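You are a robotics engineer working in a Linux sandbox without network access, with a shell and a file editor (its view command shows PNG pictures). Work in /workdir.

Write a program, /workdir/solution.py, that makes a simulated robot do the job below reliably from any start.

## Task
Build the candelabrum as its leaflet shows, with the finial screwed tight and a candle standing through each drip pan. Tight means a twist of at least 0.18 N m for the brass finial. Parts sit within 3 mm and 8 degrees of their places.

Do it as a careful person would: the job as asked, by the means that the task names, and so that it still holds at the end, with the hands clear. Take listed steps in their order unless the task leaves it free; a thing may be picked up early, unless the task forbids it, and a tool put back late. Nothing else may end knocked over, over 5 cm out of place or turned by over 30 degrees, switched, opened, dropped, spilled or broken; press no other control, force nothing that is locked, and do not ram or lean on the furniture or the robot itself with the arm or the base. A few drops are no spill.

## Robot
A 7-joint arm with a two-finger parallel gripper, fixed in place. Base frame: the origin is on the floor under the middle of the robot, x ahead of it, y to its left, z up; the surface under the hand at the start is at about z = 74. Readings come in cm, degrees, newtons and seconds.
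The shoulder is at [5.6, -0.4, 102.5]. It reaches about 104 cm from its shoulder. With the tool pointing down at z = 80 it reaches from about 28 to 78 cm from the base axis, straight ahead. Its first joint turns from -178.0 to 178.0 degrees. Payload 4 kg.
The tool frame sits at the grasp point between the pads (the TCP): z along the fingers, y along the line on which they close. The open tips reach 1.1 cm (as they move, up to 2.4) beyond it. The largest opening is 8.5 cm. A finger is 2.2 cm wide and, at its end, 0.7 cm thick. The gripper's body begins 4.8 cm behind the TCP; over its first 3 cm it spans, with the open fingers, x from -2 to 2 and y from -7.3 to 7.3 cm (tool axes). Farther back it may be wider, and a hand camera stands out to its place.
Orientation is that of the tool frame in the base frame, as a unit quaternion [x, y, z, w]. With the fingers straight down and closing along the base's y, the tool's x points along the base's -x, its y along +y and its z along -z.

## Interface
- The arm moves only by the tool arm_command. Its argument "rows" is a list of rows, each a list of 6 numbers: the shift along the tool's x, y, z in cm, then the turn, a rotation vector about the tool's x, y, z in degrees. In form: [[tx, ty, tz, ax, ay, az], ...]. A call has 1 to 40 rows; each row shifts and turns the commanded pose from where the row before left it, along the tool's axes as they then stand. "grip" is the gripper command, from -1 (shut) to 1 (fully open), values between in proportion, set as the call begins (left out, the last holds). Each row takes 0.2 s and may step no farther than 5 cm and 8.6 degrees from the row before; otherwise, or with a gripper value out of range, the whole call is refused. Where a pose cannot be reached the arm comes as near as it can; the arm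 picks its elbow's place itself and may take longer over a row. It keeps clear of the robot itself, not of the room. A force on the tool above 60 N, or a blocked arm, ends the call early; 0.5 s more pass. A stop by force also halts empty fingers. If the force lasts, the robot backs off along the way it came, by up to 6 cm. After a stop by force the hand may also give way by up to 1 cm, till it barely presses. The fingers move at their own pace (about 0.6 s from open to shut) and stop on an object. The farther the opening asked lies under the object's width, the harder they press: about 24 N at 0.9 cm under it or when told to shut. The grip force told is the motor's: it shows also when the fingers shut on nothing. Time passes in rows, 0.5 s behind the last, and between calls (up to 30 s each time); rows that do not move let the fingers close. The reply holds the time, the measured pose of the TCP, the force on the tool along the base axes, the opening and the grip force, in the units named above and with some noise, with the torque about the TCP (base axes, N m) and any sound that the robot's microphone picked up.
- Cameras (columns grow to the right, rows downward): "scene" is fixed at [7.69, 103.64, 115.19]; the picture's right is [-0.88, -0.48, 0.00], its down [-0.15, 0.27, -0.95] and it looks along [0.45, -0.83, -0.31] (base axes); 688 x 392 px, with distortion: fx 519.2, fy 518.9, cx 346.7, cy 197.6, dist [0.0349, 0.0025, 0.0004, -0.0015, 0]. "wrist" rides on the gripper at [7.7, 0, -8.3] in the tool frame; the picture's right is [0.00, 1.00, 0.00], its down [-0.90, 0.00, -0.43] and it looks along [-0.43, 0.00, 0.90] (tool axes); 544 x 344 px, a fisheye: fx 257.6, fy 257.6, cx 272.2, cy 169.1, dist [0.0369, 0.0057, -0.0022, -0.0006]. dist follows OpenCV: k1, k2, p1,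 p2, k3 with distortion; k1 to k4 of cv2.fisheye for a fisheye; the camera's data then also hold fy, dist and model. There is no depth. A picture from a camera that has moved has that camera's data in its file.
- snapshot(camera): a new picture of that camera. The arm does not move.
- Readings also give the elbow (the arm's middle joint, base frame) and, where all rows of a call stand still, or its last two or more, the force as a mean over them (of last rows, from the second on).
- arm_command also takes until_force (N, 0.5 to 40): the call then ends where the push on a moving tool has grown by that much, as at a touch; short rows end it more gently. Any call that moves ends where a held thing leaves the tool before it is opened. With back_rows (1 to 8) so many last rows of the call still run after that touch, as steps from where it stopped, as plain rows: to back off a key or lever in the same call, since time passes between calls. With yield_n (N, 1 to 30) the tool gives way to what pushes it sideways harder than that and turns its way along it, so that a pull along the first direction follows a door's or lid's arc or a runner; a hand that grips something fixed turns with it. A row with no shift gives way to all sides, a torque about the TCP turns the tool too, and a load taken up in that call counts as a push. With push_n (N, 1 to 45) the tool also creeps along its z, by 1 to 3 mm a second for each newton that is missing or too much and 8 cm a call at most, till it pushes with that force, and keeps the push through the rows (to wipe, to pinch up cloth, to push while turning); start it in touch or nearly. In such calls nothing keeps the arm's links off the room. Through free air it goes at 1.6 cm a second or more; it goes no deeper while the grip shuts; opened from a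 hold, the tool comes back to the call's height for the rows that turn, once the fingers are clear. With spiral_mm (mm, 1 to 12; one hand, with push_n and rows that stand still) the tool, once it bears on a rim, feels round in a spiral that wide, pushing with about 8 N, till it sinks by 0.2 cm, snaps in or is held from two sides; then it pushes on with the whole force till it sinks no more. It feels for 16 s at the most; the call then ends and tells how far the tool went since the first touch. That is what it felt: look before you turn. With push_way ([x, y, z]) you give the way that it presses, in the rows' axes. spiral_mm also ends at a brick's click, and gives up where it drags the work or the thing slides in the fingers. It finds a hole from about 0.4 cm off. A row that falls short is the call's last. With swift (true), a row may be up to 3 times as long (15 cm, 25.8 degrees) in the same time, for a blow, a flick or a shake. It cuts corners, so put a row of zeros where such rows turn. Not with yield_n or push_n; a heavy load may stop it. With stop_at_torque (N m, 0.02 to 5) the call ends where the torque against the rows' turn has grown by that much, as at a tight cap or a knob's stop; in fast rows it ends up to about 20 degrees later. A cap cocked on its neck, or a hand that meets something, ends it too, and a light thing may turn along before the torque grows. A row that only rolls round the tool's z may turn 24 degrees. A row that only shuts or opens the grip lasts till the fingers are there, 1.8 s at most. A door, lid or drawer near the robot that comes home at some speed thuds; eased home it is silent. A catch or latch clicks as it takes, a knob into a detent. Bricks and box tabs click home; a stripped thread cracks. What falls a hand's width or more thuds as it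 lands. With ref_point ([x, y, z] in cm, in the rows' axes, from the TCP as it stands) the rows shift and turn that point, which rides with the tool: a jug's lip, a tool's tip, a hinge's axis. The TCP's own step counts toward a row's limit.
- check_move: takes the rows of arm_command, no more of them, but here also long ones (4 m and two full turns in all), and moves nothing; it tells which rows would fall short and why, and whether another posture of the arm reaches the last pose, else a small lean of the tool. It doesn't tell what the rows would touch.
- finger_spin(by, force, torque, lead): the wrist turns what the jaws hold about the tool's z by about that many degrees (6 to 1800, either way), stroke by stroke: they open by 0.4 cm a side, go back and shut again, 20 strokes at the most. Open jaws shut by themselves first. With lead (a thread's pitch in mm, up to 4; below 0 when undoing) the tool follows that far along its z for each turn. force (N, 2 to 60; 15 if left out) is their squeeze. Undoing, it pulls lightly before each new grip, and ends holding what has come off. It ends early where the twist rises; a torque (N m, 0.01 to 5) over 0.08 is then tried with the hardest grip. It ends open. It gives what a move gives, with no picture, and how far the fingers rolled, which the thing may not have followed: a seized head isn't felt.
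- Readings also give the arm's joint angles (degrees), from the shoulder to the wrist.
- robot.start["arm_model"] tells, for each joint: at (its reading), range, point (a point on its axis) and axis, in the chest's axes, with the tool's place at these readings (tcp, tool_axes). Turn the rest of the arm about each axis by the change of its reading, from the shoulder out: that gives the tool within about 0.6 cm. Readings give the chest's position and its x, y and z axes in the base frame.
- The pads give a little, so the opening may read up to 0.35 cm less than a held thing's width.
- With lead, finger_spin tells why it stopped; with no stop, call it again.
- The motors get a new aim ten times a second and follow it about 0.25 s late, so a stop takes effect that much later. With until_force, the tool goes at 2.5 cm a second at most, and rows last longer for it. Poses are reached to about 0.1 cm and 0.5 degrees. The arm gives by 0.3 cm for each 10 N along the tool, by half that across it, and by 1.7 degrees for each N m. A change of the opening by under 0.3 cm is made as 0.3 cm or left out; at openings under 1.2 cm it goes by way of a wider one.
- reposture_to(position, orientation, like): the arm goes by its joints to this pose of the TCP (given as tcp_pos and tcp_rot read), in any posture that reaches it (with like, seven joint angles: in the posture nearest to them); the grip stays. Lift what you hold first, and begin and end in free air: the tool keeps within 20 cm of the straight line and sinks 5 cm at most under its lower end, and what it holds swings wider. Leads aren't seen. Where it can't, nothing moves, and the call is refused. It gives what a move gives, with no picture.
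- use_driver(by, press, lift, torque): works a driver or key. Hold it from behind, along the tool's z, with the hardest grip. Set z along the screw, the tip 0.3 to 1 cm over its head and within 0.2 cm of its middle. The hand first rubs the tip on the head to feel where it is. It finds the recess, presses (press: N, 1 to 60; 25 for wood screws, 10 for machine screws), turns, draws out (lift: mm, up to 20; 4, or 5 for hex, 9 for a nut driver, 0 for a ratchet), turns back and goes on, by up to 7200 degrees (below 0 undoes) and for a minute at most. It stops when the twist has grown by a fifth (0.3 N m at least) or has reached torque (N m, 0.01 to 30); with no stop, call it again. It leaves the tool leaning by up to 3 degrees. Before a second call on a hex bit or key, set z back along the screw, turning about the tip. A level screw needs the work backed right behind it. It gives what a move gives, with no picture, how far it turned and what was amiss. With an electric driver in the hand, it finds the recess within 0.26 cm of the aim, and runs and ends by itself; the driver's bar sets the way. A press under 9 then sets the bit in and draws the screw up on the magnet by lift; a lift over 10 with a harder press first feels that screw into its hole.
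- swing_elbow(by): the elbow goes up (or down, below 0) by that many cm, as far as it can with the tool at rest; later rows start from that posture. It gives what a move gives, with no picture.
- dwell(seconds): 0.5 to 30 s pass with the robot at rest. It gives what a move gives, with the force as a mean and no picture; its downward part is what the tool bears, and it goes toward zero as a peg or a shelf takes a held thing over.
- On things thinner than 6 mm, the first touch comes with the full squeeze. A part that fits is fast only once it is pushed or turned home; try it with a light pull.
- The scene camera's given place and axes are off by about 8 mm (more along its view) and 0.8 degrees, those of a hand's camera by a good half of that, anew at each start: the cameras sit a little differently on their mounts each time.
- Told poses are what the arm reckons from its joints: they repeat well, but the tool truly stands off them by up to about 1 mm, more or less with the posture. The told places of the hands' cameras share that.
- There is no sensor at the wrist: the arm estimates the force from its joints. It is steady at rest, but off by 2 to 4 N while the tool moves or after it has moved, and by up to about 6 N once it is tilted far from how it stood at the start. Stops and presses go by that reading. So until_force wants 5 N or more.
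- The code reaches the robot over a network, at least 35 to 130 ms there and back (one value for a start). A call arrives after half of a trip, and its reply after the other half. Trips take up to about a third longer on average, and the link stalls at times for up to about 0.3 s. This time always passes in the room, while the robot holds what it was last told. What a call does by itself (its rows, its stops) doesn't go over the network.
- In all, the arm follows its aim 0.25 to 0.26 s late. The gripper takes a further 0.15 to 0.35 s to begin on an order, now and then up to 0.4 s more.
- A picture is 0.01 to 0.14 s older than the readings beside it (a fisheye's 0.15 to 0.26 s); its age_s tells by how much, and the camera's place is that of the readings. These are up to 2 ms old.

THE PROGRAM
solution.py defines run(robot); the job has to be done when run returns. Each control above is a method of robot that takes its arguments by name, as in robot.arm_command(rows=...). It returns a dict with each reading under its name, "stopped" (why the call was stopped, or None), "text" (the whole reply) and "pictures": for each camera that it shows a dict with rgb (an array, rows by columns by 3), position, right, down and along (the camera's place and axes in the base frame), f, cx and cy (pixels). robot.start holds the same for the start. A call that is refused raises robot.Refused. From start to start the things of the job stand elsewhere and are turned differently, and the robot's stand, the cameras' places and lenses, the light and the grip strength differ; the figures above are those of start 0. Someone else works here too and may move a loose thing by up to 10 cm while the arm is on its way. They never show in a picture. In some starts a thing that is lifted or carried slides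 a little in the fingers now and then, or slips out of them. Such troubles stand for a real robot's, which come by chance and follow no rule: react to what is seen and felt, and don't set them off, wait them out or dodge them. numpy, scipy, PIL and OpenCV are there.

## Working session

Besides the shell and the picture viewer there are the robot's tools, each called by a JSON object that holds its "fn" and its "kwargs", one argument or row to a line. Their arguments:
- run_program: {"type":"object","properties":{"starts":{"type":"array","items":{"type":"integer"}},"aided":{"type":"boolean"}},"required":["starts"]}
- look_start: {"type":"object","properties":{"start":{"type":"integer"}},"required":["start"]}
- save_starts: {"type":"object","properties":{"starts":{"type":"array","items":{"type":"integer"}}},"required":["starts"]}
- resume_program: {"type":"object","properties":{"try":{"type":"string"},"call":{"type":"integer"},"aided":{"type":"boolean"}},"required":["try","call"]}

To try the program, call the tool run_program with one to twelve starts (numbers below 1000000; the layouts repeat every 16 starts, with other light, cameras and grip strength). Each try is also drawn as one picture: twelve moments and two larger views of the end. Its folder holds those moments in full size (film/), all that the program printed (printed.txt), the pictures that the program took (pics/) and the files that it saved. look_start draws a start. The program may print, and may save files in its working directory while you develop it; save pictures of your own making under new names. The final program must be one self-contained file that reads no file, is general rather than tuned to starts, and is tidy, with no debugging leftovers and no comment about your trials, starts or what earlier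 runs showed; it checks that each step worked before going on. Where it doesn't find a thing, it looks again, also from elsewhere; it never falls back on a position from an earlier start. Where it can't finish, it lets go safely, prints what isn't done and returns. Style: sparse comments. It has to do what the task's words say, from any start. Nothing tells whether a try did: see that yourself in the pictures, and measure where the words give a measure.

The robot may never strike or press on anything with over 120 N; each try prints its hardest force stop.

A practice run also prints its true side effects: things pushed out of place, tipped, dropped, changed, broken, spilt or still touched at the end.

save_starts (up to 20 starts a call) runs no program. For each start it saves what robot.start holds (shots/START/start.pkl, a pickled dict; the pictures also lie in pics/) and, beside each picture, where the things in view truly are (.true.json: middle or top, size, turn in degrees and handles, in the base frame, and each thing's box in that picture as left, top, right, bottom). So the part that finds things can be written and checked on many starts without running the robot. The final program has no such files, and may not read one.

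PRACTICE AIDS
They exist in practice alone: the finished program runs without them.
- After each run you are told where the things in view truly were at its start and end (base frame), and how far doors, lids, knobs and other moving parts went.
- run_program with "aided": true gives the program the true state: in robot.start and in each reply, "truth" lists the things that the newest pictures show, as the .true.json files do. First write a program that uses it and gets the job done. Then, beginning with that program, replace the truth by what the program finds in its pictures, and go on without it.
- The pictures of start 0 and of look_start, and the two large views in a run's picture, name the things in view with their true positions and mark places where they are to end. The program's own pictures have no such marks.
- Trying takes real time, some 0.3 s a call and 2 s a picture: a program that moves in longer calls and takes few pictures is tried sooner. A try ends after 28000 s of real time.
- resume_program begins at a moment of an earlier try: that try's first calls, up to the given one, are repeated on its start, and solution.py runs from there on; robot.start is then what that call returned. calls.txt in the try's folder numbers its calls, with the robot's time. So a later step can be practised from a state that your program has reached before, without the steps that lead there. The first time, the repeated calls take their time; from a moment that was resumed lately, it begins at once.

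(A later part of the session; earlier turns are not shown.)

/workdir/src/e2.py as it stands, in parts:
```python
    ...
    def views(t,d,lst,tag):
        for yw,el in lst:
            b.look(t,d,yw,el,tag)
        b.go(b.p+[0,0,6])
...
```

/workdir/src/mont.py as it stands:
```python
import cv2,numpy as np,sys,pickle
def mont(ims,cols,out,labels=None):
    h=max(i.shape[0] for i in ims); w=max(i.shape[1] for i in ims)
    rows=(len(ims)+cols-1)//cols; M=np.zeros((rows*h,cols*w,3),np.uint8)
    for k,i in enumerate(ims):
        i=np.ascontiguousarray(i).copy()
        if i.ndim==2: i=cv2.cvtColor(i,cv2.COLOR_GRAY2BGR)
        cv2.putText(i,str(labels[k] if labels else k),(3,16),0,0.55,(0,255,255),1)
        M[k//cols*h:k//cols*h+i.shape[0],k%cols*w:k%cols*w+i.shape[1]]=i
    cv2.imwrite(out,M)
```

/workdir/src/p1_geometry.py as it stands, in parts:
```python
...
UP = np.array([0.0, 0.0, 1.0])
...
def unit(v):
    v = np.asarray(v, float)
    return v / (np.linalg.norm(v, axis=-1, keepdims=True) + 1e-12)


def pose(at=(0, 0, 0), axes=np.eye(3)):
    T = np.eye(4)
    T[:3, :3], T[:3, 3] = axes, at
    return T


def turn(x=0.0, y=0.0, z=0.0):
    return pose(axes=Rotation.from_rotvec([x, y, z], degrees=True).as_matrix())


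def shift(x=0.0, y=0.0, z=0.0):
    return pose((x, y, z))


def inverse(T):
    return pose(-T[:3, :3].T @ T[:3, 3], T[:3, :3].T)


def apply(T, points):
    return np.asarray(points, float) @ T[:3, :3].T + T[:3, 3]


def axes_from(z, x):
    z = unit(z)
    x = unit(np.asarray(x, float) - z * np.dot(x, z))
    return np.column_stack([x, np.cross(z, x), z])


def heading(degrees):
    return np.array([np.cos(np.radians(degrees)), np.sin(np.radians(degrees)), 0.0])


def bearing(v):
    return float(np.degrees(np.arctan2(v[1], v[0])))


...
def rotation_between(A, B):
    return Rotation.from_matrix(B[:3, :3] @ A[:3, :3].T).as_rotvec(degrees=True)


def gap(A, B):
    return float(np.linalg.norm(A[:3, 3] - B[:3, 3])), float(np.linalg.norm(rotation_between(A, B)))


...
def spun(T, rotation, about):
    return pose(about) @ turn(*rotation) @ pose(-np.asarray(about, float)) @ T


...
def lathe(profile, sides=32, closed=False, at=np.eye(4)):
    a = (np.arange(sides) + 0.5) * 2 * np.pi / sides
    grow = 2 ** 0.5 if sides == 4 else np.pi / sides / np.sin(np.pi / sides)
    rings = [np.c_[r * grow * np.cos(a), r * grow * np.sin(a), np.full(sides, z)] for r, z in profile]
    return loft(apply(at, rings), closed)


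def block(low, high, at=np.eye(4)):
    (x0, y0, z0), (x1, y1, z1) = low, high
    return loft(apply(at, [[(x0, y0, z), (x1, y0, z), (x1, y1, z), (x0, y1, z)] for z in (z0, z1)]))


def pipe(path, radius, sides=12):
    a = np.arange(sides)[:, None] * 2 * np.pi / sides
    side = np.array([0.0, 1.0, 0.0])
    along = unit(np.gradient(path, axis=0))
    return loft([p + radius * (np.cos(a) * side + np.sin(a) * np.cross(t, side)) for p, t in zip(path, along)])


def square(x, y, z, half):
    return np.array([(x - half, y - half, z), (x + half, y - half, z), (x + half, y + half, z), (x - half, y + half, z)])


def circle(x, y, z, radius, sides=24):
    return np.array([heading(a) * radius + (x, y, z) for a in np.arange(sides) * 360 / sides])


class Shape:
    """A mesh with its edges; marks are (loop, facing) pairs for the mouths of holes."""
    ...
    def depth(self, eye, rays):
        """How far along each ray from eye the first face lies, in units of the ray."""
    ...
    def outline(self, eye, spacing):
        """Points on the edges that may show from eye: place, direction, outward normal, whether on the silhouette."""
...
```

View /workdir/v/a.png

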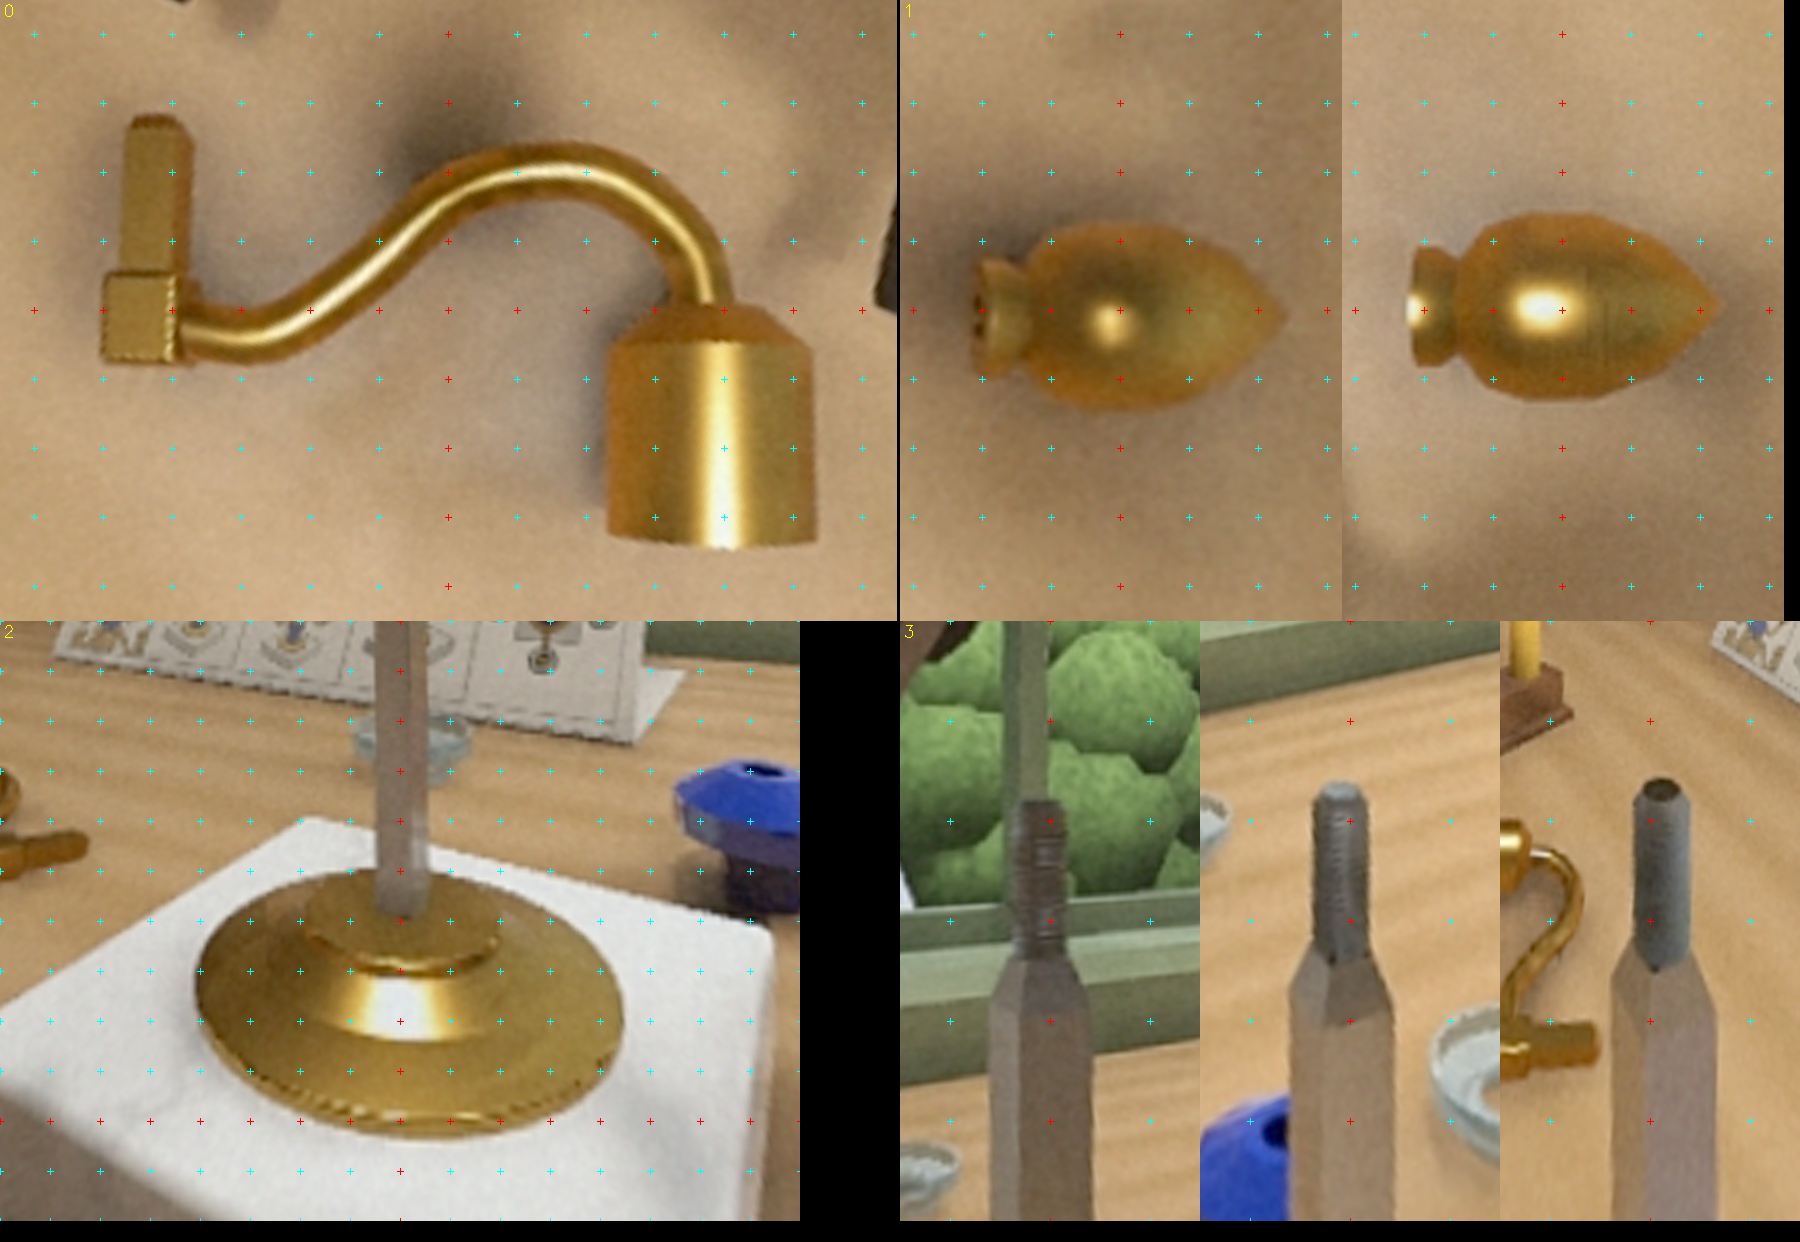

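```bash
cd /workdir && cat > src/p3_vision.py <<'E'


# ---------------------------------------------------------------- pictures

CAMERA = pose((7.7, 0, -8.3), np.column_stack([(0, 1, 0), (-0.9026, 0, -0.4305), (-0.4305, 0, 0.9026)]))


def ramp(values, low, high):
    return np.clip((values - low) / (high - low), 0, 1).astype(np.float32)


def sample(image, pixels):
    grid = np.asarray(pixels, np.float32).reshape(-1, 2)
    rows = -(-max(len(grid), 1) // 1024)
    padded = np.zeros((rows * 1024, 2), np.float32)
    padded[:len(grid)] = grid
    values = cv2.remap(image, padded.reshape(rows, 1024, 2), None, cv2.INTER_LINEAR, borderMode=cv2.BORDER_REPLICATE)
    return values.reshape(rows * 1024, -1)[:len(grid)].reshape(pixels.shape[:-1] + image.shape[2:])


class Lens:
    """A camera's optics, and the correction of its told place that the pictures reveal."""

    def __init__(self, picture):
        self.focal = np.array([picture['f'], picture['fy']], float)
        self.centre = np.array([picture['cx'], picture['cy']], float)
        self.dist = np.array(picture['dist'], float)
        self.fisheye = picture['model'] == 'fisheye'
        self.size = np.array(picture['rgb'].shape[1::-1])
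        self.error = np.eye(4)
        grid = np.dstack(np.meshgrid(*map(np.arange, self.size))).reshape(-1, 1, 2).astype(float)
        matrix = np.array([[self.focal[0], 0, self.centre[0]], [0, self.focal[1], self.centre[1]], [0, 0, 1]])
        flat = (cv2.fisheye if self.fisheye else cv2).undistortPoints(grid, matrix, self.dist)[:, 0]
        self.rays = unit(np.c_[flat, np.ones(len(flat))]).reshape(self.size[1], self.size[0], 3).astype(np.float32)

    def project(self, points):
        xy, z = points[..., :2], points[..., 2:]
        if self.fisheye:
            radius = np.linalg.norm(xy, axis=-1, keepdims=True) + 1e-9
            theta = np.minimum(np.arctan2(radius, z), 1.5)
            flat = xy / radius * theta * np.polyval([*self.dist[::-1], 1], theta ** 2)
        else:
            k1, k2, p1, p2 = self.dist[:4]
            flat = xy / np.maximum(z, 1e-3)
            square_radius = (flat ** 2).sum(-1, keepdims=True)
            flat = flat * (1 + k1 * square_radius + k2 * square_radius ** 2 + 2 * flat @ [[p2], [p1]])
            flat += square_radius * [p2, p1]
        return flat * self.focal + self.centre

    def covers(self, pixels, margin=3):
        within = ((pixels > margin) & (pixels < self.size - 1 - margin)).all(-1)
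        if self.fisheye:
            within &= np.linalg.norm(pixels - self.centre, axis=-1) < 1.06 * self.focal[0] - margin
        return within


class View:
    """One picture with its camera's place, the hand in it and how much each pixel looks like each material."""

    def __init__(self, picture, lens, opening=None, wood=None):
        self.lens = lens
        axes = np.column_stack([picture['right'], picture['down'], picture['along']])
        self.told = pose(picture['position'], Rotation.from_matrix(axes).as_matrix())
        self.tool = self.told @ inverse(CAMERA)
        self.opening = opening
        self.rgb = np.asarray(picture['rgb'])
        self.wood = self.wood_tint() if wood is None else wood
        self.maps = {}

    @property
    def camera(self):
        return self.told @ self.lens.error

    @property
    def eye(self):
        return self.camera[:3, 3]

    def project(self, points):
        return self.lens.project(apply(inverse(self.camera), points))

    def rays(self, pixels):
        return unit(sample(self.lens.rays, np.asarray(pixels)) @ self.camera[:3, :3].T)

    def onto(self, pixels, height):
        rays = self.rays(pixels)
        return self.eye + rays * (height - self.eye[2]) / np.minimum(rays[..., 2:], -1e-3)

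    def tints(self):
        logs = np.log(cv2.GaussianBlur(self.rgb.astype(np.float32), (0, 0), 0.7) + 6)
        return logs[..., 0] - logs[..., 1], logs[..., 1] - logs[..., 2], logs[..., 1]

    def wood_tint(self):
        red, yellow, light = self.tints()
        likely = (red > 0.15) & (red < 0.55) & (yellow > 0.2) & (yellow < 0.8) & (light > np.percentile(light, 50))
        return np.array([np.median(channel[likely]) for channel in (red, yellow)]) if likely.any() else np.array([0.33, 0.45])

    def material(self, name):
        if name not in self.maps:
            red, yellow, light = self.tints()
            red, yellow = red - self.wood[0], yellow - self.wood[1]
            lit = ramp(light, 2.9, 3.4)
            self.maps[name] = np.uint8(255 * {
                'brass': lambda: ramp(yellow - 0.25 * np.maximum(red, 0), 0.08, 0.4),
                'wax': lambda: ramp(yellow - 0.25 * np.maximum(red, 0), 0.08, 0.4),
                'blue': lambda: ramp(-yellow - 0.5 * red, 0.35, 0.9),
                'glass': lambda: ramp(-red, 0.08, 0.3) * ramp(yellow, -0.9, -0.65) * lit,
                'marble': lambda: ramp(-yellow - red, 0.15, 0.55) * ramp(yellow, -0.9, -0.65) * lit,
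                'teak': lambda: ramp(red - 0.3 * np.maximum(yellow, 0), 0.05, 0.18) * ramp(-yellow, -0.5, -0.3),
                'wood': lambda: ramp(-np.abs(red - 0.02), -0.14, -0.08) * ramp(-np.abs(yellow - 0.04), -0.26, -0.16) * lit,
            }[name]())
        return self.maps[name].astype(np.float32) / 255

    def hidden(self, points, things, slack=0.06):
        """Which points lie behind the hand or any of the things."""
        screens = [(thing.shape, thing.pose) for thing in things]
        if self.opening is not None:
            screens.append((finger_screen(round(self.opening, 1)), self.tool))
        hidden = np.zeros(len(points), bool)
        for shape, place in screens:
            back = inverse(place)
            eye = apply(back, self.eye)
            rays = apply(back, points) - eye
            hidden |= shape.depth(eye, rays) < 1 - slack / np.linalg.norm(rays, axis=1)
        return hidden


# ---------------------------------------------------------------- fitting models to edges

class Edges:
    """The picture edges nearest to a thing's outline in one view."""

    def __init__(self, thing, view, others, reach):
        eye = apply(inverse(thing.pose), view.eye)
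        scale = view.lens.focal[0] / np.linalg.norm(thing.shape.middle - eye)
        spacing = max(3.0 / scale, thing.shape.radius / 30)
        local, along, outward, rim = thing.shape.outline(eye, spacing)
        along, outward = along @ thing.pose[:3, :3].T, outward @ thing.pose[:3, :3].T
        points = apply(thing.pose, local)
        pixels = view.project(points)
        across = unit((view.project(points + 0.01 * along) - pixels)[:, ::-1] * [1, -1])
        across *= np.sign(((view.project(points + 0.01 * outward) - pixels) * across).sum(1) + 1e-12)[:, None]
        keep = view.lens.covers(pixels, reach + 3)
        keep[keep] = ~view.hidden(points[keep] + 0.02 * outward[keep], [thing])
        aside = unit(np.cross(along, points - view.eye)) * 2.0 / scale
        for side in (aside, -aside):
            keep[keep] = ~view.hidden(points[keep] + side[keep], others, 0.25)
        self.thing, self.view = thing, view
        self.local, self.pixels, self.across, self.rim = local[keep], pixels[keep], across[keep], rim[keep]
        self.search(reach)

    def search(self, reach):
        steps = np.arange(-reach - 2, reach + 2.01, 0.5)
        lines = self.pixels[:, None] + self.across[:, None] * steps[:, None]
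        sideways = self.across[:, None, ::-1] * [1, -1]
        rgb = self.view.rgb.astype(np.float32)
        colours = sum(sample(rgb, lines + k * sideways) for k in (-1, 0, 1)) / 3
        slope = np.linalg.norm(colours[:, 4:] - colours[:, :-4], axis=2)[:, 1:-1]
        slope /= np.sqrt(colours.mean((1, 2)) + 20)[:, None]
        likeness = sample(self.view.material(self.thing.material), lines)
        drop = (likeness[:, :-6] - likeness[:, 6:]) * self.rim[:, None]
        offsets = steps[3:-3]
        peak = (slope[:, 1:-1] >= slope[:, :-2]) & (slope[:, 1:-1] > slope[:, 2:])
        merit = np.minimum(slope / 4, 1) ** 0.7 * np.clip(1 + 2.5 * drop, 0.3, None) * np.exp(-0.5 * (offsets / reach) ** 2)
        best = np.argmax(merit[:, 1:-1] * peak, axis=1) + 1
        rows = np.arange(len(best))
        before, top, after = (slope[rows, best + k] for k in (-1, 0, 1))
        offset = offsets[best] + 0.25 * np.clip((before - after) / np.minimum(before - 2 * top + after, -1e-6), -1, 1)
        self.target = self.pixels + self.across * offset[:, None]
        self.weight = ramp(top, 0.6, 2.5) * peak[rows, best - 1]
        self.contrast = drop[:, len(offsets) // 2]

    def residuals(self):
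        return ((self.target - self.view.project(apply(self.thing.pose, self.local))) * self.across).sum(1)

    def slopes(self):
        """How the residuals fall with a small move of the thing, and with one of the camera."""
        camera = self.view.camera
        points = apply(self.thing.pose, self.local)
        seen = apply(inverse(camera), points)
        project = self.view.lens.project
        gain = np.column_stack([((project(seen + step) - project(seen)) * self.across).sum(1) for step in 1e-3 * np.eye(3)]) * 1e3
        world = gain @ camera[:3, :3].T
        degree = np.pi / 180
        return np.c_[world, np.cross(points - self.thing.pivot, world) * degree], -np.c_[gain, np.cross(seen, gain) * degree]


def tukey(residuals, limit):
    return np.clip(1 - (residuals / limit) ** 2, 0, 1) ** 2


def fit(things, views, others=(), reaches=(6, 4, 2.5, 2), calibrate=None):
    """Moves the things, as far as their leeway allows, till their outlines lie on the edges in the views."""
    count = 6 * len(things) + 6
    begun = [(thing.pose.copy(), thing.pivot) for thing in things]
    for reach in reaches:
        found = [(k, Edges(thing, view, [other for other in (*things, *others) if other is not thing], reach))
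                 for k, thing in enumerate(things) for view in views]
        found = [(k, edges) for k, edges in found if len(edges.local) > 5]
        for _ in range(3):
            normal, pull = np.eye(count) * 1e-6, np.zeros(count)
            for k, edges in found:
                residuals = edges.residuals()
                own, camera = edges.slopes()
                weight = edges.weight * tukey(residuals, 0.3 + 0.7 * reach) / (1 + len(residuals) / 100)
                slopes = np.c_[own, camera * (edges.view.lens is calibrate)]
                slots = np.r_[6 * k:6 * k + 6, count - 6:count]
                normal[np.ix_(slots, slots)] += slopes.T @ (slopes * weight[:, None])
                pull[slots] += slopes.T @ (weight * residuals)
            for k, (thing, (start, pivot)) in enumerate(zip(things, begun)):
                frame = np.kron(np.eye(2), thing.leeway_axes)
                stiffness = frame @ np.diag(1 / np.square(thing.leeway)) @ frame.T
                normal[6 * k:6 * k + 6, 6 * k:6 * k + 6] += stiffness
                pull[6 * k:6 * k + 6] -= stiffness @ np.r_[thing.pivot - pivot, rotation_between(start, thing.pose)]
            if calibrate:
                stiffness = 1 / 0.35 ** 2
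                normal[-6:, -6:] += stiffness * np.eye(6)
                pull[-6:] -= stiffness * np.r_[calibrate.error[:3, 3], rotation_between(np.eye(4), calibrate.error)]
            step = np.linalg.solve(normal, pull).reshape(-1, 6)
            for thing, move in zip(things, step):
                thing.pose = pose(move[:3]) @ spun(thing.pose, move[3:], thing.pivot)
            if calibrate:
                calibrate.error = calibrate.error @ pose(step[-1, :3]) @ turn(*step[-1, 3:])
    for k, thing in enumerate(things):
        thing.matches = [edges for j, edges in found if j == k]
        thing.doubt = np.sqrt(np.diag(np.linalg.inv(normal[6 * k:6 * k + 6, 6 * k:6 * k + 6])))
    return [agreement(thing.matches) for thing in things]


def agreement(matches):
    """The share of the outline that lies on an edge."""
    total = sum(len(edges.local) for edges in matches)
    return sum((np.minimum(2 * edges.weight, 1) * tukey(edges.residuals(), 2.0)).sum() for edges in matches) / (total + 10)
E
cat > /tmp/models_param.py <<'E'
import sys; sys.path.insert(0,'/workdir/src')
from p1_geometry import *
from scipy.interpolate import CubicSpline
def smooth(path,n=22):
    path=np.array(path,float); s=CubicSpline(np.linspace(0,1,len(path)),path); q=s(np.linspace(0,1,n)); return np.c_[q[:,0],np.zeros(n),q[:,1]]
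P=dict(
 arm=dict(peg=.4,plen=2.25,ch=.25,cr=.25,head=.55,hh=1.3,cx=8.3,cup=1.45,rim=3.85,sh=1.05,cz=.5,cb=.7,bore=1.15,tube=.4,z0=.7,z1=.93,z2=.6,z3=-.2,z4=-1.05,z5=-1.45,z6=-1.42,z7=-1.0,x8=7.95,x9=8.2),
 finial=dict(r0=.85,z1=.42,r1=.85,r2=.68,z2=.65,r3=1.15,z3=1.1,r4=1.37,z4=1.7,r5=1.37,z5=2.5,r6=1.05,z6=3.3,r7=.45,z7=4.05,h=4.4,hole=.3),
 stem=dict(r0=1.7,r1=1.7,z1=.1,r2=1.15,z2=1.1,r3=2.47,z3=3.5,z4=5.1,r5=1.55,z5=6.1,r6=1.45,hole=.65),
 crown=dict(r0=1.15,z1=1.9,r2=2.57,z2=2.15,z3=3.0,r4=1.0,hole=.65),
 hub=dict(r=2.9,off=2.0,h=.46,hc=.46),
 pan=dict(r0=1.8,z1=.7,r2=2.8,z2=1.3,r3=2.62,z3=1.5,hole=1.2,z4=1.0,r5=1.58,z5=.7),
 base=dict(top=2.6,r0=4.1,z1=2.85,r2=2.6,z2=3.2,r3=1.9,z3=4.0,rod=.4,z4=17.1,z5=17.7,rt=.22,st=.27,z6=19.25,r7=.18),
 candle=dict(r0=.9,z0=.15,r=1.05,z1=9.6,r2=.75,z2=10.3,r3=.15,z3=10.6),
 rack=dict(x0=-3.0,x1=18.,y=12.2,t=.8,bx0=-1.9,bx1=1.9,by=11.3,bz=4.,ax0=14.,ax1=17.,ay=11.3,az=4.,hx=15.5,hh=.46),
)
def make(name,p):
    g=type('o',(),p)
    if name=='arm':
        path=[(.4,g.z0),(1.3,g.z1),(2.3,g.z2),(3.3,g.z3),(4.3,g.z4),(5.3,g.z5),(6.3,g.z6),(7.25,g.z7),(g.x8,-.2),(g.x9,.7)]
        return Shape([lathe([(g.cr,-g.plen),(g.peg,-g.plen+g.ch),(g.peg,0.01)],4),block((-g.head,-g.head,0),(g.head,g.head,g.hh)),pipe(smooth(path),g.tube),
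            lathe([(g.cb,g.cz),(g.cup,g.sh),(g.cup,g.rim),(g.bore,g.rim),(g.bore,1.4)],at=shift(g.cx))],crease=60)
    if name=='finial': return Shape([lathe([(g.r0,0),(g.r1,g.z1),(g.r2,g.z2),(g.r3,g.z3),(g.r4,g.z4),(g.r5,g.z5),(g.r6,g.z6),(g.r7,g.z7),(.03,g.h)],24)],[(circle(0,0,0,g.hole,12),-UP)],crease=80)
    if name=='stem': return Shape([lathe([(g.r0,0),(g.r1,g.z1),(g.r2,g.z2),(g.r3,g.z3),(g.r3,g.z4),(g.r5,g.z5),(g.r6,6.6)])],[(circle(0,0,6.6,g.hole),UP),(circle(0,0,0,g.hole),-UP)],crease=30)
    if name=='crown': return Shape([lathe([(g.r0,0),(g.r0,g.z1),(g.r2,g.z2),(g.r2,g.z3),(g.r4,4)])],[(circle(0,0,4,g.hole),UP),(circle(0,0,0,g.hole),-UP)],crease=30)
    if name=='hub': return Shape([lathe([(g.r,0),(g.r,3.2)],48)],[(square(x*g.off,y*g.off,3.2,g.h),UP) for x,y in((1,0),(0,1),(-1,0),(0,-1))]+[(square(0,0,3.2,g.hc),UP),(square(0,0,0,g.hc),-UP)])
    if name=='pan': return Shape([lathe([(g.r0,0),(g.r0,g.z1),(g.r2,g.z2),(g.r2,2.1),(g.r3,2.1),(g.r3,g.z3),(g.hole,g.z4),(g.hole,g.z5),(g.r5,g.z5),(g.r5,0)],closed=True)],crease=95)
    if name=='base': return Shape([block((-6.25,-6.25,0),(6.25,6.25,g.top)),lathe([(g.r0,g.top),(g.r0,g.z1),(g.r2,g.z2),(g.r3,g.z3)],40),lathe([(g.rod,g.z3),(g.rod,g.z4),(g.rt,g.z5)],4),lathe([(g.st,g.z5),(g.st,g.z6),(g.r7,19.4)],12)],crease=60)
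    if name=='candle': return Shape([lathe([(g.r0,0),(g.r,g.z0),(g.r,g.z1),(g.r2,g.z2),(g.r3,g.z3)],24)],crease=80)
    if name=='rack': return Shape([block((g.x0,-g.y,0),(g.x1,g.y,g.t)),block((g.bx0,-g.by,g.t),(g.bx1,g.by,g.bz)),block((g.ax0,-g.ay,g.t),(g.ax1,g.ay,g.az))],[(square(g.hx,y,g.az,g.hh),UP) for y in(-9,-3,3,9)])
MAT=dict(arm='brass',finial='brass',hub='brass',stem='blue',crown='blue',pan='glass',base='marble',candle='wax',rack='teak')
class Thing:
    def __init__(s,name,T,leeway=(1,1,1e-3,1e-3,1e-3,10)):
        s.name=name; s.shape=make(name,P[name]); s.pose=T; s.leeway=np.array(leeway,float); s.leeway_axes=np.eye(3); s.material=MAT[name]
    @property
    def pivot(s): return apply(s.pose,s.shape.middle)
import functools
def tip_reach(w): return 1.1+np.sqrt(5.71**2-(w/2-.49)**2)-4.3
@functools.lru_cache(None)
def finger_screen(w):
    t=tip_reach(w); h=w/2; pcs=[block((-2.2,-4,-8),(2.2,4,-4.7))]
    for s in (turn(),turn(z=180)):
        pcs+=[block((-1.15,h,t-3.9),(1.15,h+1.45,t+.03),s),block((-2.05,h-.1,t-6),(2.05,h+3.2,t-3.7),s),block((-2.05,h-2.2 if w>5 else 0.3,-7),(2.05,max(h+3.2,7),t-5.3),s)]
    return Shape(pcs)
exec(open('/workdir/src/p3_vision.py').read())
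from mont import mont
import pickle
def overlay(view,things,scale=3,crop=None):
    im=cv2.resize(view.rgb[:,:,::-1],None,fx=scale,fy=scale,interpolation=cv2.INTER_CUBIC); im=np.uint8(255*(im/255.)**.8)
    allp=[]
    for t in things:
        e=Edges(t,view,[o for o in things if o is not t],2); r=e.residuals(); allp.append(e.pixels)
        for p,w,x in zip(e.pixels,e.weight,r):
            cv2.circle(im,tuple(np.int32(((p+.5)*scale-.5)*16)),20,(0,255,0) if abs(x)<.8 and w>0 else (0,0,255),-1,cv2.LINE_AA,4)
    if crop:
        p=allp[0]
        if len(p)==0: return np.zeros((crop,crop,3),np.uint8)
        c=(p.min(0)+p.max(0))/2*scale; r=int((p.max(0)-p.min(0)).max()*scale/2)+12
        im=cv2.resize(cv2.getRectSubPix(im,(2*r,2*r),tuple(map(float,c))),(crop,crop),interpolation=cv2.INTER_AREA)
    return im
def fit_shape(name,things,views,others,keys,rounds=5,reach=(5,3,2,2,2,2,2),cal=None):
    for it in range(rounds):
        fit(things,views,others,reaches=(reach[it],),calibrate=cal)
        base=make(name,P[name]); rows=[];res=[];ws=[]
        shapes=[make(name,{**P[name],k:P[name][k]+1e-3}) for k in keys]
        for ti,t in enumerate(things):
            for e in t.matches:
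                a,b=base.ends[:,0],base.ends[:,1]; d=b-a
                tt=np.clip(((e.local[:,None]-a)*d).sum(2)/((d*d).sum(1)+1e-12),0,1); dist=np.linalg.norm(a+tt[...,None]*d-e.local[:,None],axis=2); ed=dist.argmin(1); tt=tt[np.arange(len(ed)),ed][:,None]
                own,_=e.slopes(); g=own[:,:3]@t.pose[:3,:3]
                J=np.zeros((len(ed),len(keys)+6*len(things)))
                for j,s in enumerate(shapes): J[:,j]=((s.ends[ed,0]*(1-tt)+s.ends[ed,1]*tt-e.local)*g).sum(1)/1e-3
                J[:,len(keys)+6*ti:len(keys)+6*ti+6]=own
                r=e.residuals(); rows.append(J);res.append(r);ws.append(e.weight*tukey(r,.3+.7*reach[it]))
        J=np.vstack(rows);r=np.concatenate(res);w=np.concatenate(ws)
        pr=np.r_[np.full(len(keys),1/.07**2),np.concatenate([1/t.leeway**2 for t in things])]
        x=np.linalg.solve(J.T@(J*w[:,None])+np.diag(pr),J.T@(w*r))
        for j,k in enumerate(keys): P[name][k]+=x[j]
        for t in things: t.shape=make(name,P[name])
    ag=fit(things,views,others,reaches=(2,),calibrate=cal)
    print(name,np.round(ag,2),{k:round(float(v),2) for k,v in P[name].items()})
np.set_printoptions(precision=3,suppress=True,linewidth=150)
E
cat > /tmp/m2.py <<'E'
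from models_param import *
A=pickle.load(open('/workdir/runs/003_start7/log.pkl','rb')); B=pickle.load(open('/workdir/runs/004_start7/log.pkl','rb'))
W=lambda L,i:L[i][2]['pictures'][L[i][1]]
lens=Lens(W(A,8)); VA={i:View(W(A,i),lens,8.5) for i in range(8,42)}; VB={i:View(W(B,i),lens,8.5) for i in range(0,8)}
print(VA[8].wood)
hub=Thing('hub',pose([59.8,9.8,74])@turn(z=-14)); stem=Thing('stem',pose([56.8,27.8,74]),(1,1,1e-3,1e-3,1e-3,1e-3)); crown=Thing('crown',pose([62.8,38,74]),(1,1,1e-3,1e-3,1e-3,1e-3))
base=Thing('base',pose([47.9,33.6,74])@turn(z=-143))
hv=[VA[i] for i in range(8,14)]
print(fit([hub],hv,reaches=(10,8,6,4,3,2,2),calibrate=lens),hub.pose[:3,3],lens.error[:3,3],rotation_between(np.eye(4),lens.error))
fit_shape('hub',[hub],hv,[],['r','off','h','hc'],cal=lens)
print(hub.pose[:3,3],lens.error[:3,3],rotation_between(np.eye(4),lens.error))
bv=[VA[i] for i in range(14,29)]
fit_shape('base',[base],bv,[stem],list(P['base']),rounds=7)
fit_shape('stem',[stem],bv,[base,crown],list(P['stem']),rounds=7)
fit_shape('crown',[crown],bv,[base,stem],list(P['crown']),rounds=7)
print(fit([hub,base,stem,crown],hv+bv,reaches=(2,2),calibrate=lens),lens.error[:3,3],rotation_between(np.eye(4),lens.error),[t.pose[:3,3] for t in (hub,base,stem,crown)])
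pickle.dump((P,lens.error),open('/tmp/P.pkl','wb'))
mont([overlay(VA[i],[hub],4,400) for i in (8,9,11)]+[overlay(VA[i],[base],4,400) for i in (19,25,26,28,23)]+[overlay(VA[i],[stem],4,400) for i in (15,16)]+[overlay(VA[i],[crown],4,400) for i in (16,26)],4,'/workdir/v/a.png')
E
cd /tmp && time python3 m2.py
```

```text
[0.238 0.391]
[np.float64(0.628029099423844)] [59.848  9.832 74.   ] [ 0.113  0.084 -0.314] [-0.223  0.101  0.077]
hub [0.66] {'r': 2.91, 'off': 1.97, 'h': 0.42, 'hc': 0.43}
[59.888  9.841 73.999] [ 0.101  0.155 -0.333] [-0.091  0.203  0.045]
base [0.41] {'top': 2.82, 'r0': 4.15, 'z1': 2.87, 'r2': 2.63, 'z2': 3.23, 'r3': 1.95, 'z3': 4.31, 'rod': 0.41, 'z4': 17.22, 'z5': 17.83, 'rt': 0.24, 'st': 0.3, 'z6': 19.29, 'r7': 0.19}
stem [0.67] {'r0': 1.79, 'r1': 1.7, 'z1': 0.09, 'r2': 1.22, 'z2': 1.13, 'r3': 2.45, 'z3': 3.38, 'z4': 4.94, 'r5': 1.56, 'z5': 6.13, 'r6': 1.37, 'hole': 0.6}
crown [0.71] {'r0': 1.15, 'z1': 1.9, 'r2': 2.49, 'z2': 2.04, 'z3': 3.04, 'r4': 0.99, 'hole': 0.56}
[np.float64(0.6653113697945213), np.float64(0.43420010855259666), np.float64(0.6631807039595516), np.float64(0.7363575821187553)] [ 0.11   0.146 -0.275] [-0.101 -0.092  0.101] [array([59.853,  9.776, 73.998]), array([47.885, 33.662, 74.002]), array([56.873, 27.902, 73.997]), array([62.806, 38.106, 73.999])]
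real	0m8.865s
user	0m8.881s
sys	0m0.644s
```

View /workdir/v/a.png

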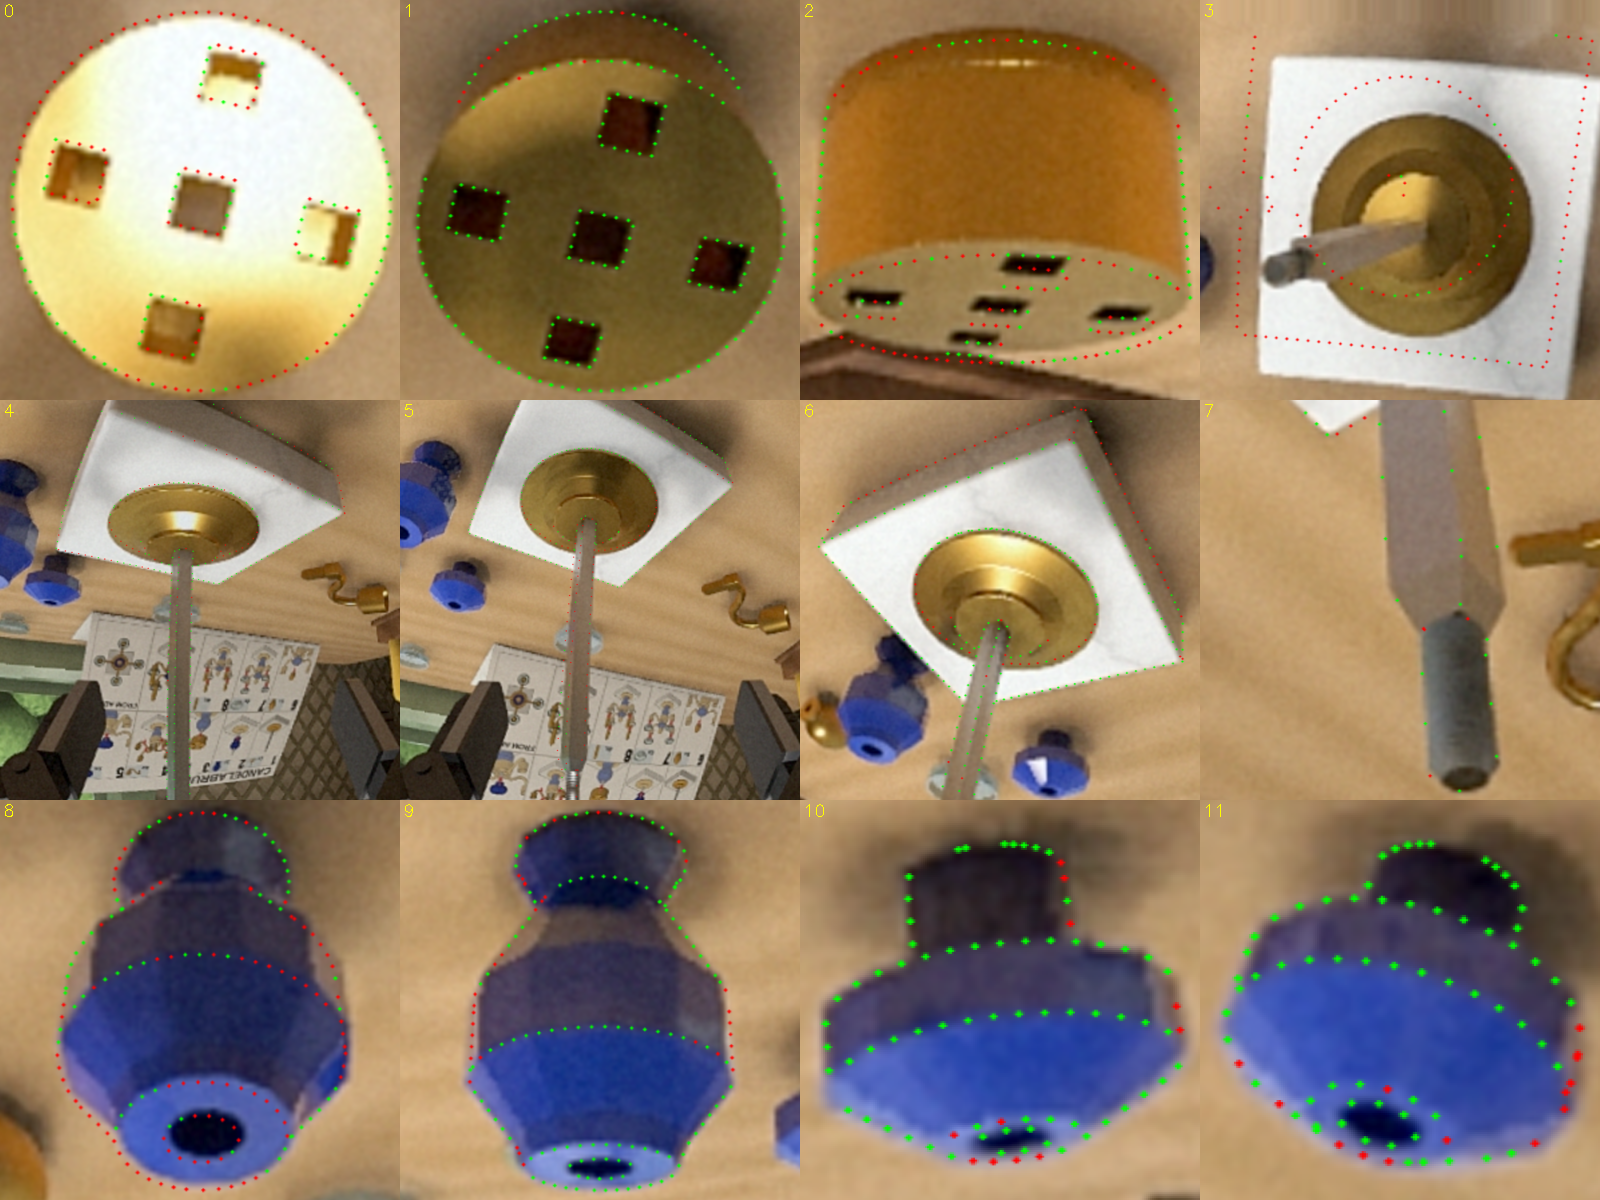

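```bash
cd /workdir && cat > src/p4_arm.py <<'E'


# ---------------------------------------------------------------- the arm

class Kinematics:
    def __init__(self, start):
        model = start['arm_model']
        chest = pose(start['chest position'], np.array(start['chest axes']).T)
        self.limits = np.array(model['range'], float)
        self.points = apply(chest, model['point'])
        self.axes = unit(np.array(model['axis']) @ chest[:3, :3].T)
        self.tool = chest @ pose(model['tcp'], Rotation.from_matrix(np.array(model['tool_axes']).T).as_matrix())
        points, axes, tool = self.forward(-np.array([model['at']]))
        self.points, self.axes, self.tool = points[0], axes[0], tool[0]
        self.shoulder = np.array([*self.points[0, :2], self.points[1, 2]])
        self.upper, self.fore = np.diff(self.points[[1, 3, 5], 2])
        self.hand = self.tool[2, 3] - self.points[5, 2]

    def forward(self, joints):
        """Joint places, joint axes and tool poses for rows of joint angles."""
        chain = np.tile(np.eye(4), (len(joints), 1, 1))
        points, axes = [], []
        for point, axis, angles in zip(self.points, self.axes, np.transpose(joints)):
            points.append(chain[:, :3, :3] @ point + chain[:, :3, 3])
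            axes.append(chain[:, :3, :3] @ axis)
            link = np.tile(np.eye(4), (len(joints), 1, 1))
            link[:, :3, :3] = Rotation.from_rotvec(np.outer(angles, axis), degrees=True).as_matrix()
            link[:, :3, 3] = point - link[:, :3, :3] @ point
            chain = chain @ link
        return np.stack(points, 1), np.stack(axes, 1), chain @ self.tool

    def refine(self, joints, target, rounds=8):
        """The joint angles nearest to the given ones that reach the target; unreachable rows are dropped."""
        joints = np.array(joints, float)
        for _ in range(rounds + 1):
            points, axes, tools = self.forward(joints)
            miss = np.c_[target[:3, 3] - tools[:, :3, 3],
                         30 * Rotation.from_matrix(target[:3, :3] @ tools[:, :3, :3].transpose(0, 2, 1)).as_rotvec()]
            reached = np.linalg.norm(miss, axis=1) < 0.03
            if reached.all():
                break
            jacobian = np.concatenate([np.cross(axes, tools[:, None, :3, 3] - points), 30 * axes], axis=2)
            gram = jacobian.transpose(0, 2, 1) @ jacobian + 0.3 * np.eye(6)
            joints += np.clip(np.degrees(jacobian @ np.linalg.solve(gram, miss[..., None]))[..., 0], -15, 15)
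        return joints[reached]

    def stretch(self, target):
        return np.linalg.norm(target[:3, 3] - self.hand * target[:3, 2] - self.shoulder) / (self.upper + self.fore)

    def margin(self, joints):
        return np.minimum(joints - self.limits[:, 0], self.limits[:, 1] - joints)

    def postures(self, target):
        """Postures with the elbow up that reach the target, and how awkward each is."""
        line = target[:3, 3] - self.hand * target[:3, 2] - self.shoulder
        span = np.linalg.norm(line)
        if not 0.42 < span / (self.upper + self.fore) < 0.992:
            return np.zeros((0, 7)), np.zeros(0)
        swivel = np.array([0.0, -15, 15, -30, 30, -48, 48, -66, 66])
        frame = axes_from(line, UP)
        ahead = (span ** 2 + self.upper ** 2 - self.fore ** 2) / (2 * span)
        elbow = np.array([heading(a) * np.sqrt(self.upper ** 2 - ahead ** 2) + ahead * UP for a in swivel]) @ frame.T
        signs = np.sign(self.axes.sum(1))
        upper, fore = unit(elbow), unit(line - elbow)
        first = np.c_[np.arctan2(upper[:, 1], upper[:, 0]), np.arccos(upper[:, 2])]
        bent = Rotation.from_euler('ZY', first).inv().apply(fore)
        inner = np.c_[first, np.arctan2(bent[:, 1], bent[:, 0]), np.arccos(np.clip(bent[:, 2], -1, 1))]
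        links = Rotation.from_euler('ZY', inner[:, :2]) * Rotation.from_euler('ZY', inner[:, 2:])
        rest = links.inv().as_matrix() @ target[:3, :3] @ self.tool[:3, :3].T
        wrist = np.c_[np.arctan2(rest[:, 1, 2], rest[:, 0, 2]), np.arccos(np.clip(rest[:, 2, 2], -1, 1)),
                      np.arctan2(rest[:, 2, 1], -rest[:, 2, 0])]
        joints = np.degrees(np.r_[np.c_[inner, wrist], np.c_[inner, wrist * [1, -1, 1] + [np.pi, 0, np.pi]]]) * signs
        joints = (joints + 180) % 360 - 180
        margin = self.margin(joints)
        cost = (np.tile(swivel, 2) / 45) ** 2 + (np.clip(1 - margin / 25, 0, 1) ** 2).sum(1) * 2
        cost += np.clip(1 - np.abs(joints[:, 5]) / 15, 0, 1) + np.abs(joints[:, 4]) / 300
        order = [k for k in np.argsort(cost) if margin[k].min() > 4]
        return joints[order], cost[order]
E
cat > /tmp/k.py <<'E'
import sys,pickle,time; sys.path.insert(0,'/workdir/src')
from p1_geometry import *
exec(open('/workdir/src/p4_arm.py').read())
np.set_printoptions(precision=2,suppress=True,linewidth=150)
for s in (0,6,12):
    st=pickle.load(open(f'/workdir/shots/{s}/start.pkl','rb')); K=Kinematics(st)
    if s==0: print(K.points,K.axes,K.tool,K.upper,K.fore,K.hand)
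    T=pose(st['tcp_pos'],Rotation.from_quat(st['tcp_rot']).as_matrix())
    print(gap(K.forward([st['joint angles']])[2][0],T))
    t=time.time(); q,c=K.postures(T); t1=time.time(); r=K.refine(q,T); print(t1-t,time.time()-t1,len(q),len(r)); print(q[:3],c[:3]); print([gap(x,T) for x in K.forward(q[:2])[2]])
E
python3 /tmp/k.py
cat > src/e4.py <<'E'
import pickle,time
np.set_printoptions(precision=2,suppress=True,linewidth=150)
def run(robot):
    K=Kinematics(robot.start); log=[('start','wrist',robot.start,robot.start)]; st={'r':robot.start}; t0=time.time()
    tr=robot.start['truth']; base=np.array([t['centre'] for t in tr if t['name']=='marble base'][0]); b=bearing(base-K.shoulder)
    def go(T):
        q0=np.array(st['r']['joint angles']); q,c=K.postures(T)
        if not len(q): print('no ik',T[:3,3]); return False
        q=K.refine(q[[np.argmin(c+np.abs(q-q0).max(1)/90)]],T)
        if not len(q): print('no refine'); return False
        q=q[0]
        try: r=robot.reposture_to(position=T[:3,3].tolist(),orientation=Rotation.from_matrix(T[:3,:3]).as_quat().tolist(),like=q.tolist())
        except robot.Refused as e: print('REFUSED',e,q0,q); return False
        print('dt %.1f'%(r['time']-st['r']['time']),'dq %.0f'%np.abs(q-q0).max(),'dp %.0f'%np.linalg.norm(T[:3,3]-st['r']['tcp_pos']),'qerr',np.abs(q-r['joint angles']).max().round(1),'perr',T[:3,3]-r['tcp_pos'],end=' ')
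        r=robot.dwell(seconds=0.5); print(T[:3,3]-r['tcp_pos'],r['stopped'],'%.0f'%(time.time()-t0))
        st['r']=r; return True
    def snap(tag): log.append((tag,'wrist',robot.snapshot(camera='wrist'),st['r']))
    def at(bear,r,z,pitch,roll=0):
        h=heading(bear); return pose(K.shoulder*[1,1,0]+h*r+UP*z,axes_from(h*np.sin(np.radians(pitch))-UP*np.cos(np.radians(pitch)),h))@turn(z=roll)
    for d in (-50,-25,0,25,50):
        if go(at(b+d,42,106,15)): snap('survey')
    for d in (45,22,0,-22,-45):
        if go(at(b+d,70,107,38)): snap('survey')
    for roll,pitch,back in ((80,10,8),(150,25,18),(-80,10,8),(0,60,14)):
        if go(at(b,np.linalg.norm((base-K.shoulder)[:2])-back,104,pitch,roll)): snap('cal')
    log.append(('scene','scene',robot.snapshot(camera='scene'),st['r']))
    pickle.dump(log,open('log.pkl','wb'))
E
cat src/p1_geometry.py src/p4_arm.py src/e4.py > solution.py
```

```text
[[  6.01   0.    89.63]
 [  6.01  -0.54 102.47]
 [  6.01  -1.17 123.51]
 [  6.    -0.54 144.55]
 [  6.     0.1  165.4 ]
 [  5.99   0.12 175.99]
 [  6.     0.14 192.73]] [[ 0.  0.  1.]
 [-0.  1.  0.]
 [ 0. -0. -1.]
 [-0.  1. -0.]
 [ 0. -0. -1.]
 [-0.  1. -0.]
 [ 0. -0. -1.]] [[ -1.     0.    -0.     5.99]
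 [ -0.    -1.     0.     0.14]
 [ -0.     0.     1.   206.94]
 [  0.     0.     0.     1.  ]] 42.07529597068577 31.447762786660547 30.950006420749247
(0.07386380257923598, 0.039984984975540844)
0.0007612705230712891 0.0011501312255859375 16 16
[[ -46.83   25.01  -68.57   93.95   23.82   77.38  154.68]
 [  47.12   25.01   68.57   93.95  -23.83   77.39 -155.19]
 [ -32.43   17.28  -43.28   93.95   12.28   73.53  166.85]] [0.59 0.61 1.06]
[(1.4151214859403387, 0.015972920085579365), (1.3865559733097341, 0.018071847234360183)]
(0.029863267069172843, 0.0689768450567902)
0.0004980564117431641 0.0012624263763427734 17 17
[[ -85.17   19.45    0.     79.21   -0.     81.34  -94.95]
 [-107.31   21.82  -33.39   79.21   11.91   82.47 -105.85]
 [ -63.02   21.82   33.39   79.21  -11.91   82.47  -84.05]] [0.   0.15 0.15]
[(0.13068408088472283, 0.0114604533532615), (0.7298583101967177, 0.010617100521999174)]
(0.043143184613276216, 0.10787283077953139)
0.0004067420959472656 0.0012674331665039062 15 15
[[ -42.15   25.2   -68.33   94.69   24.02   76.42  150.11]
 [ -27.71   17.46  -43.06   94.69   12.35   72.51  162.4 ]
 [  51.55   25.2    68.33   94.69  -24.18   76.49 -159.25]] [0.52 0.64 0.8 ]
[(1.4006276807134352, 0.01970237343929087), (0.92293360378279, 0.019827292092439833)]
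```

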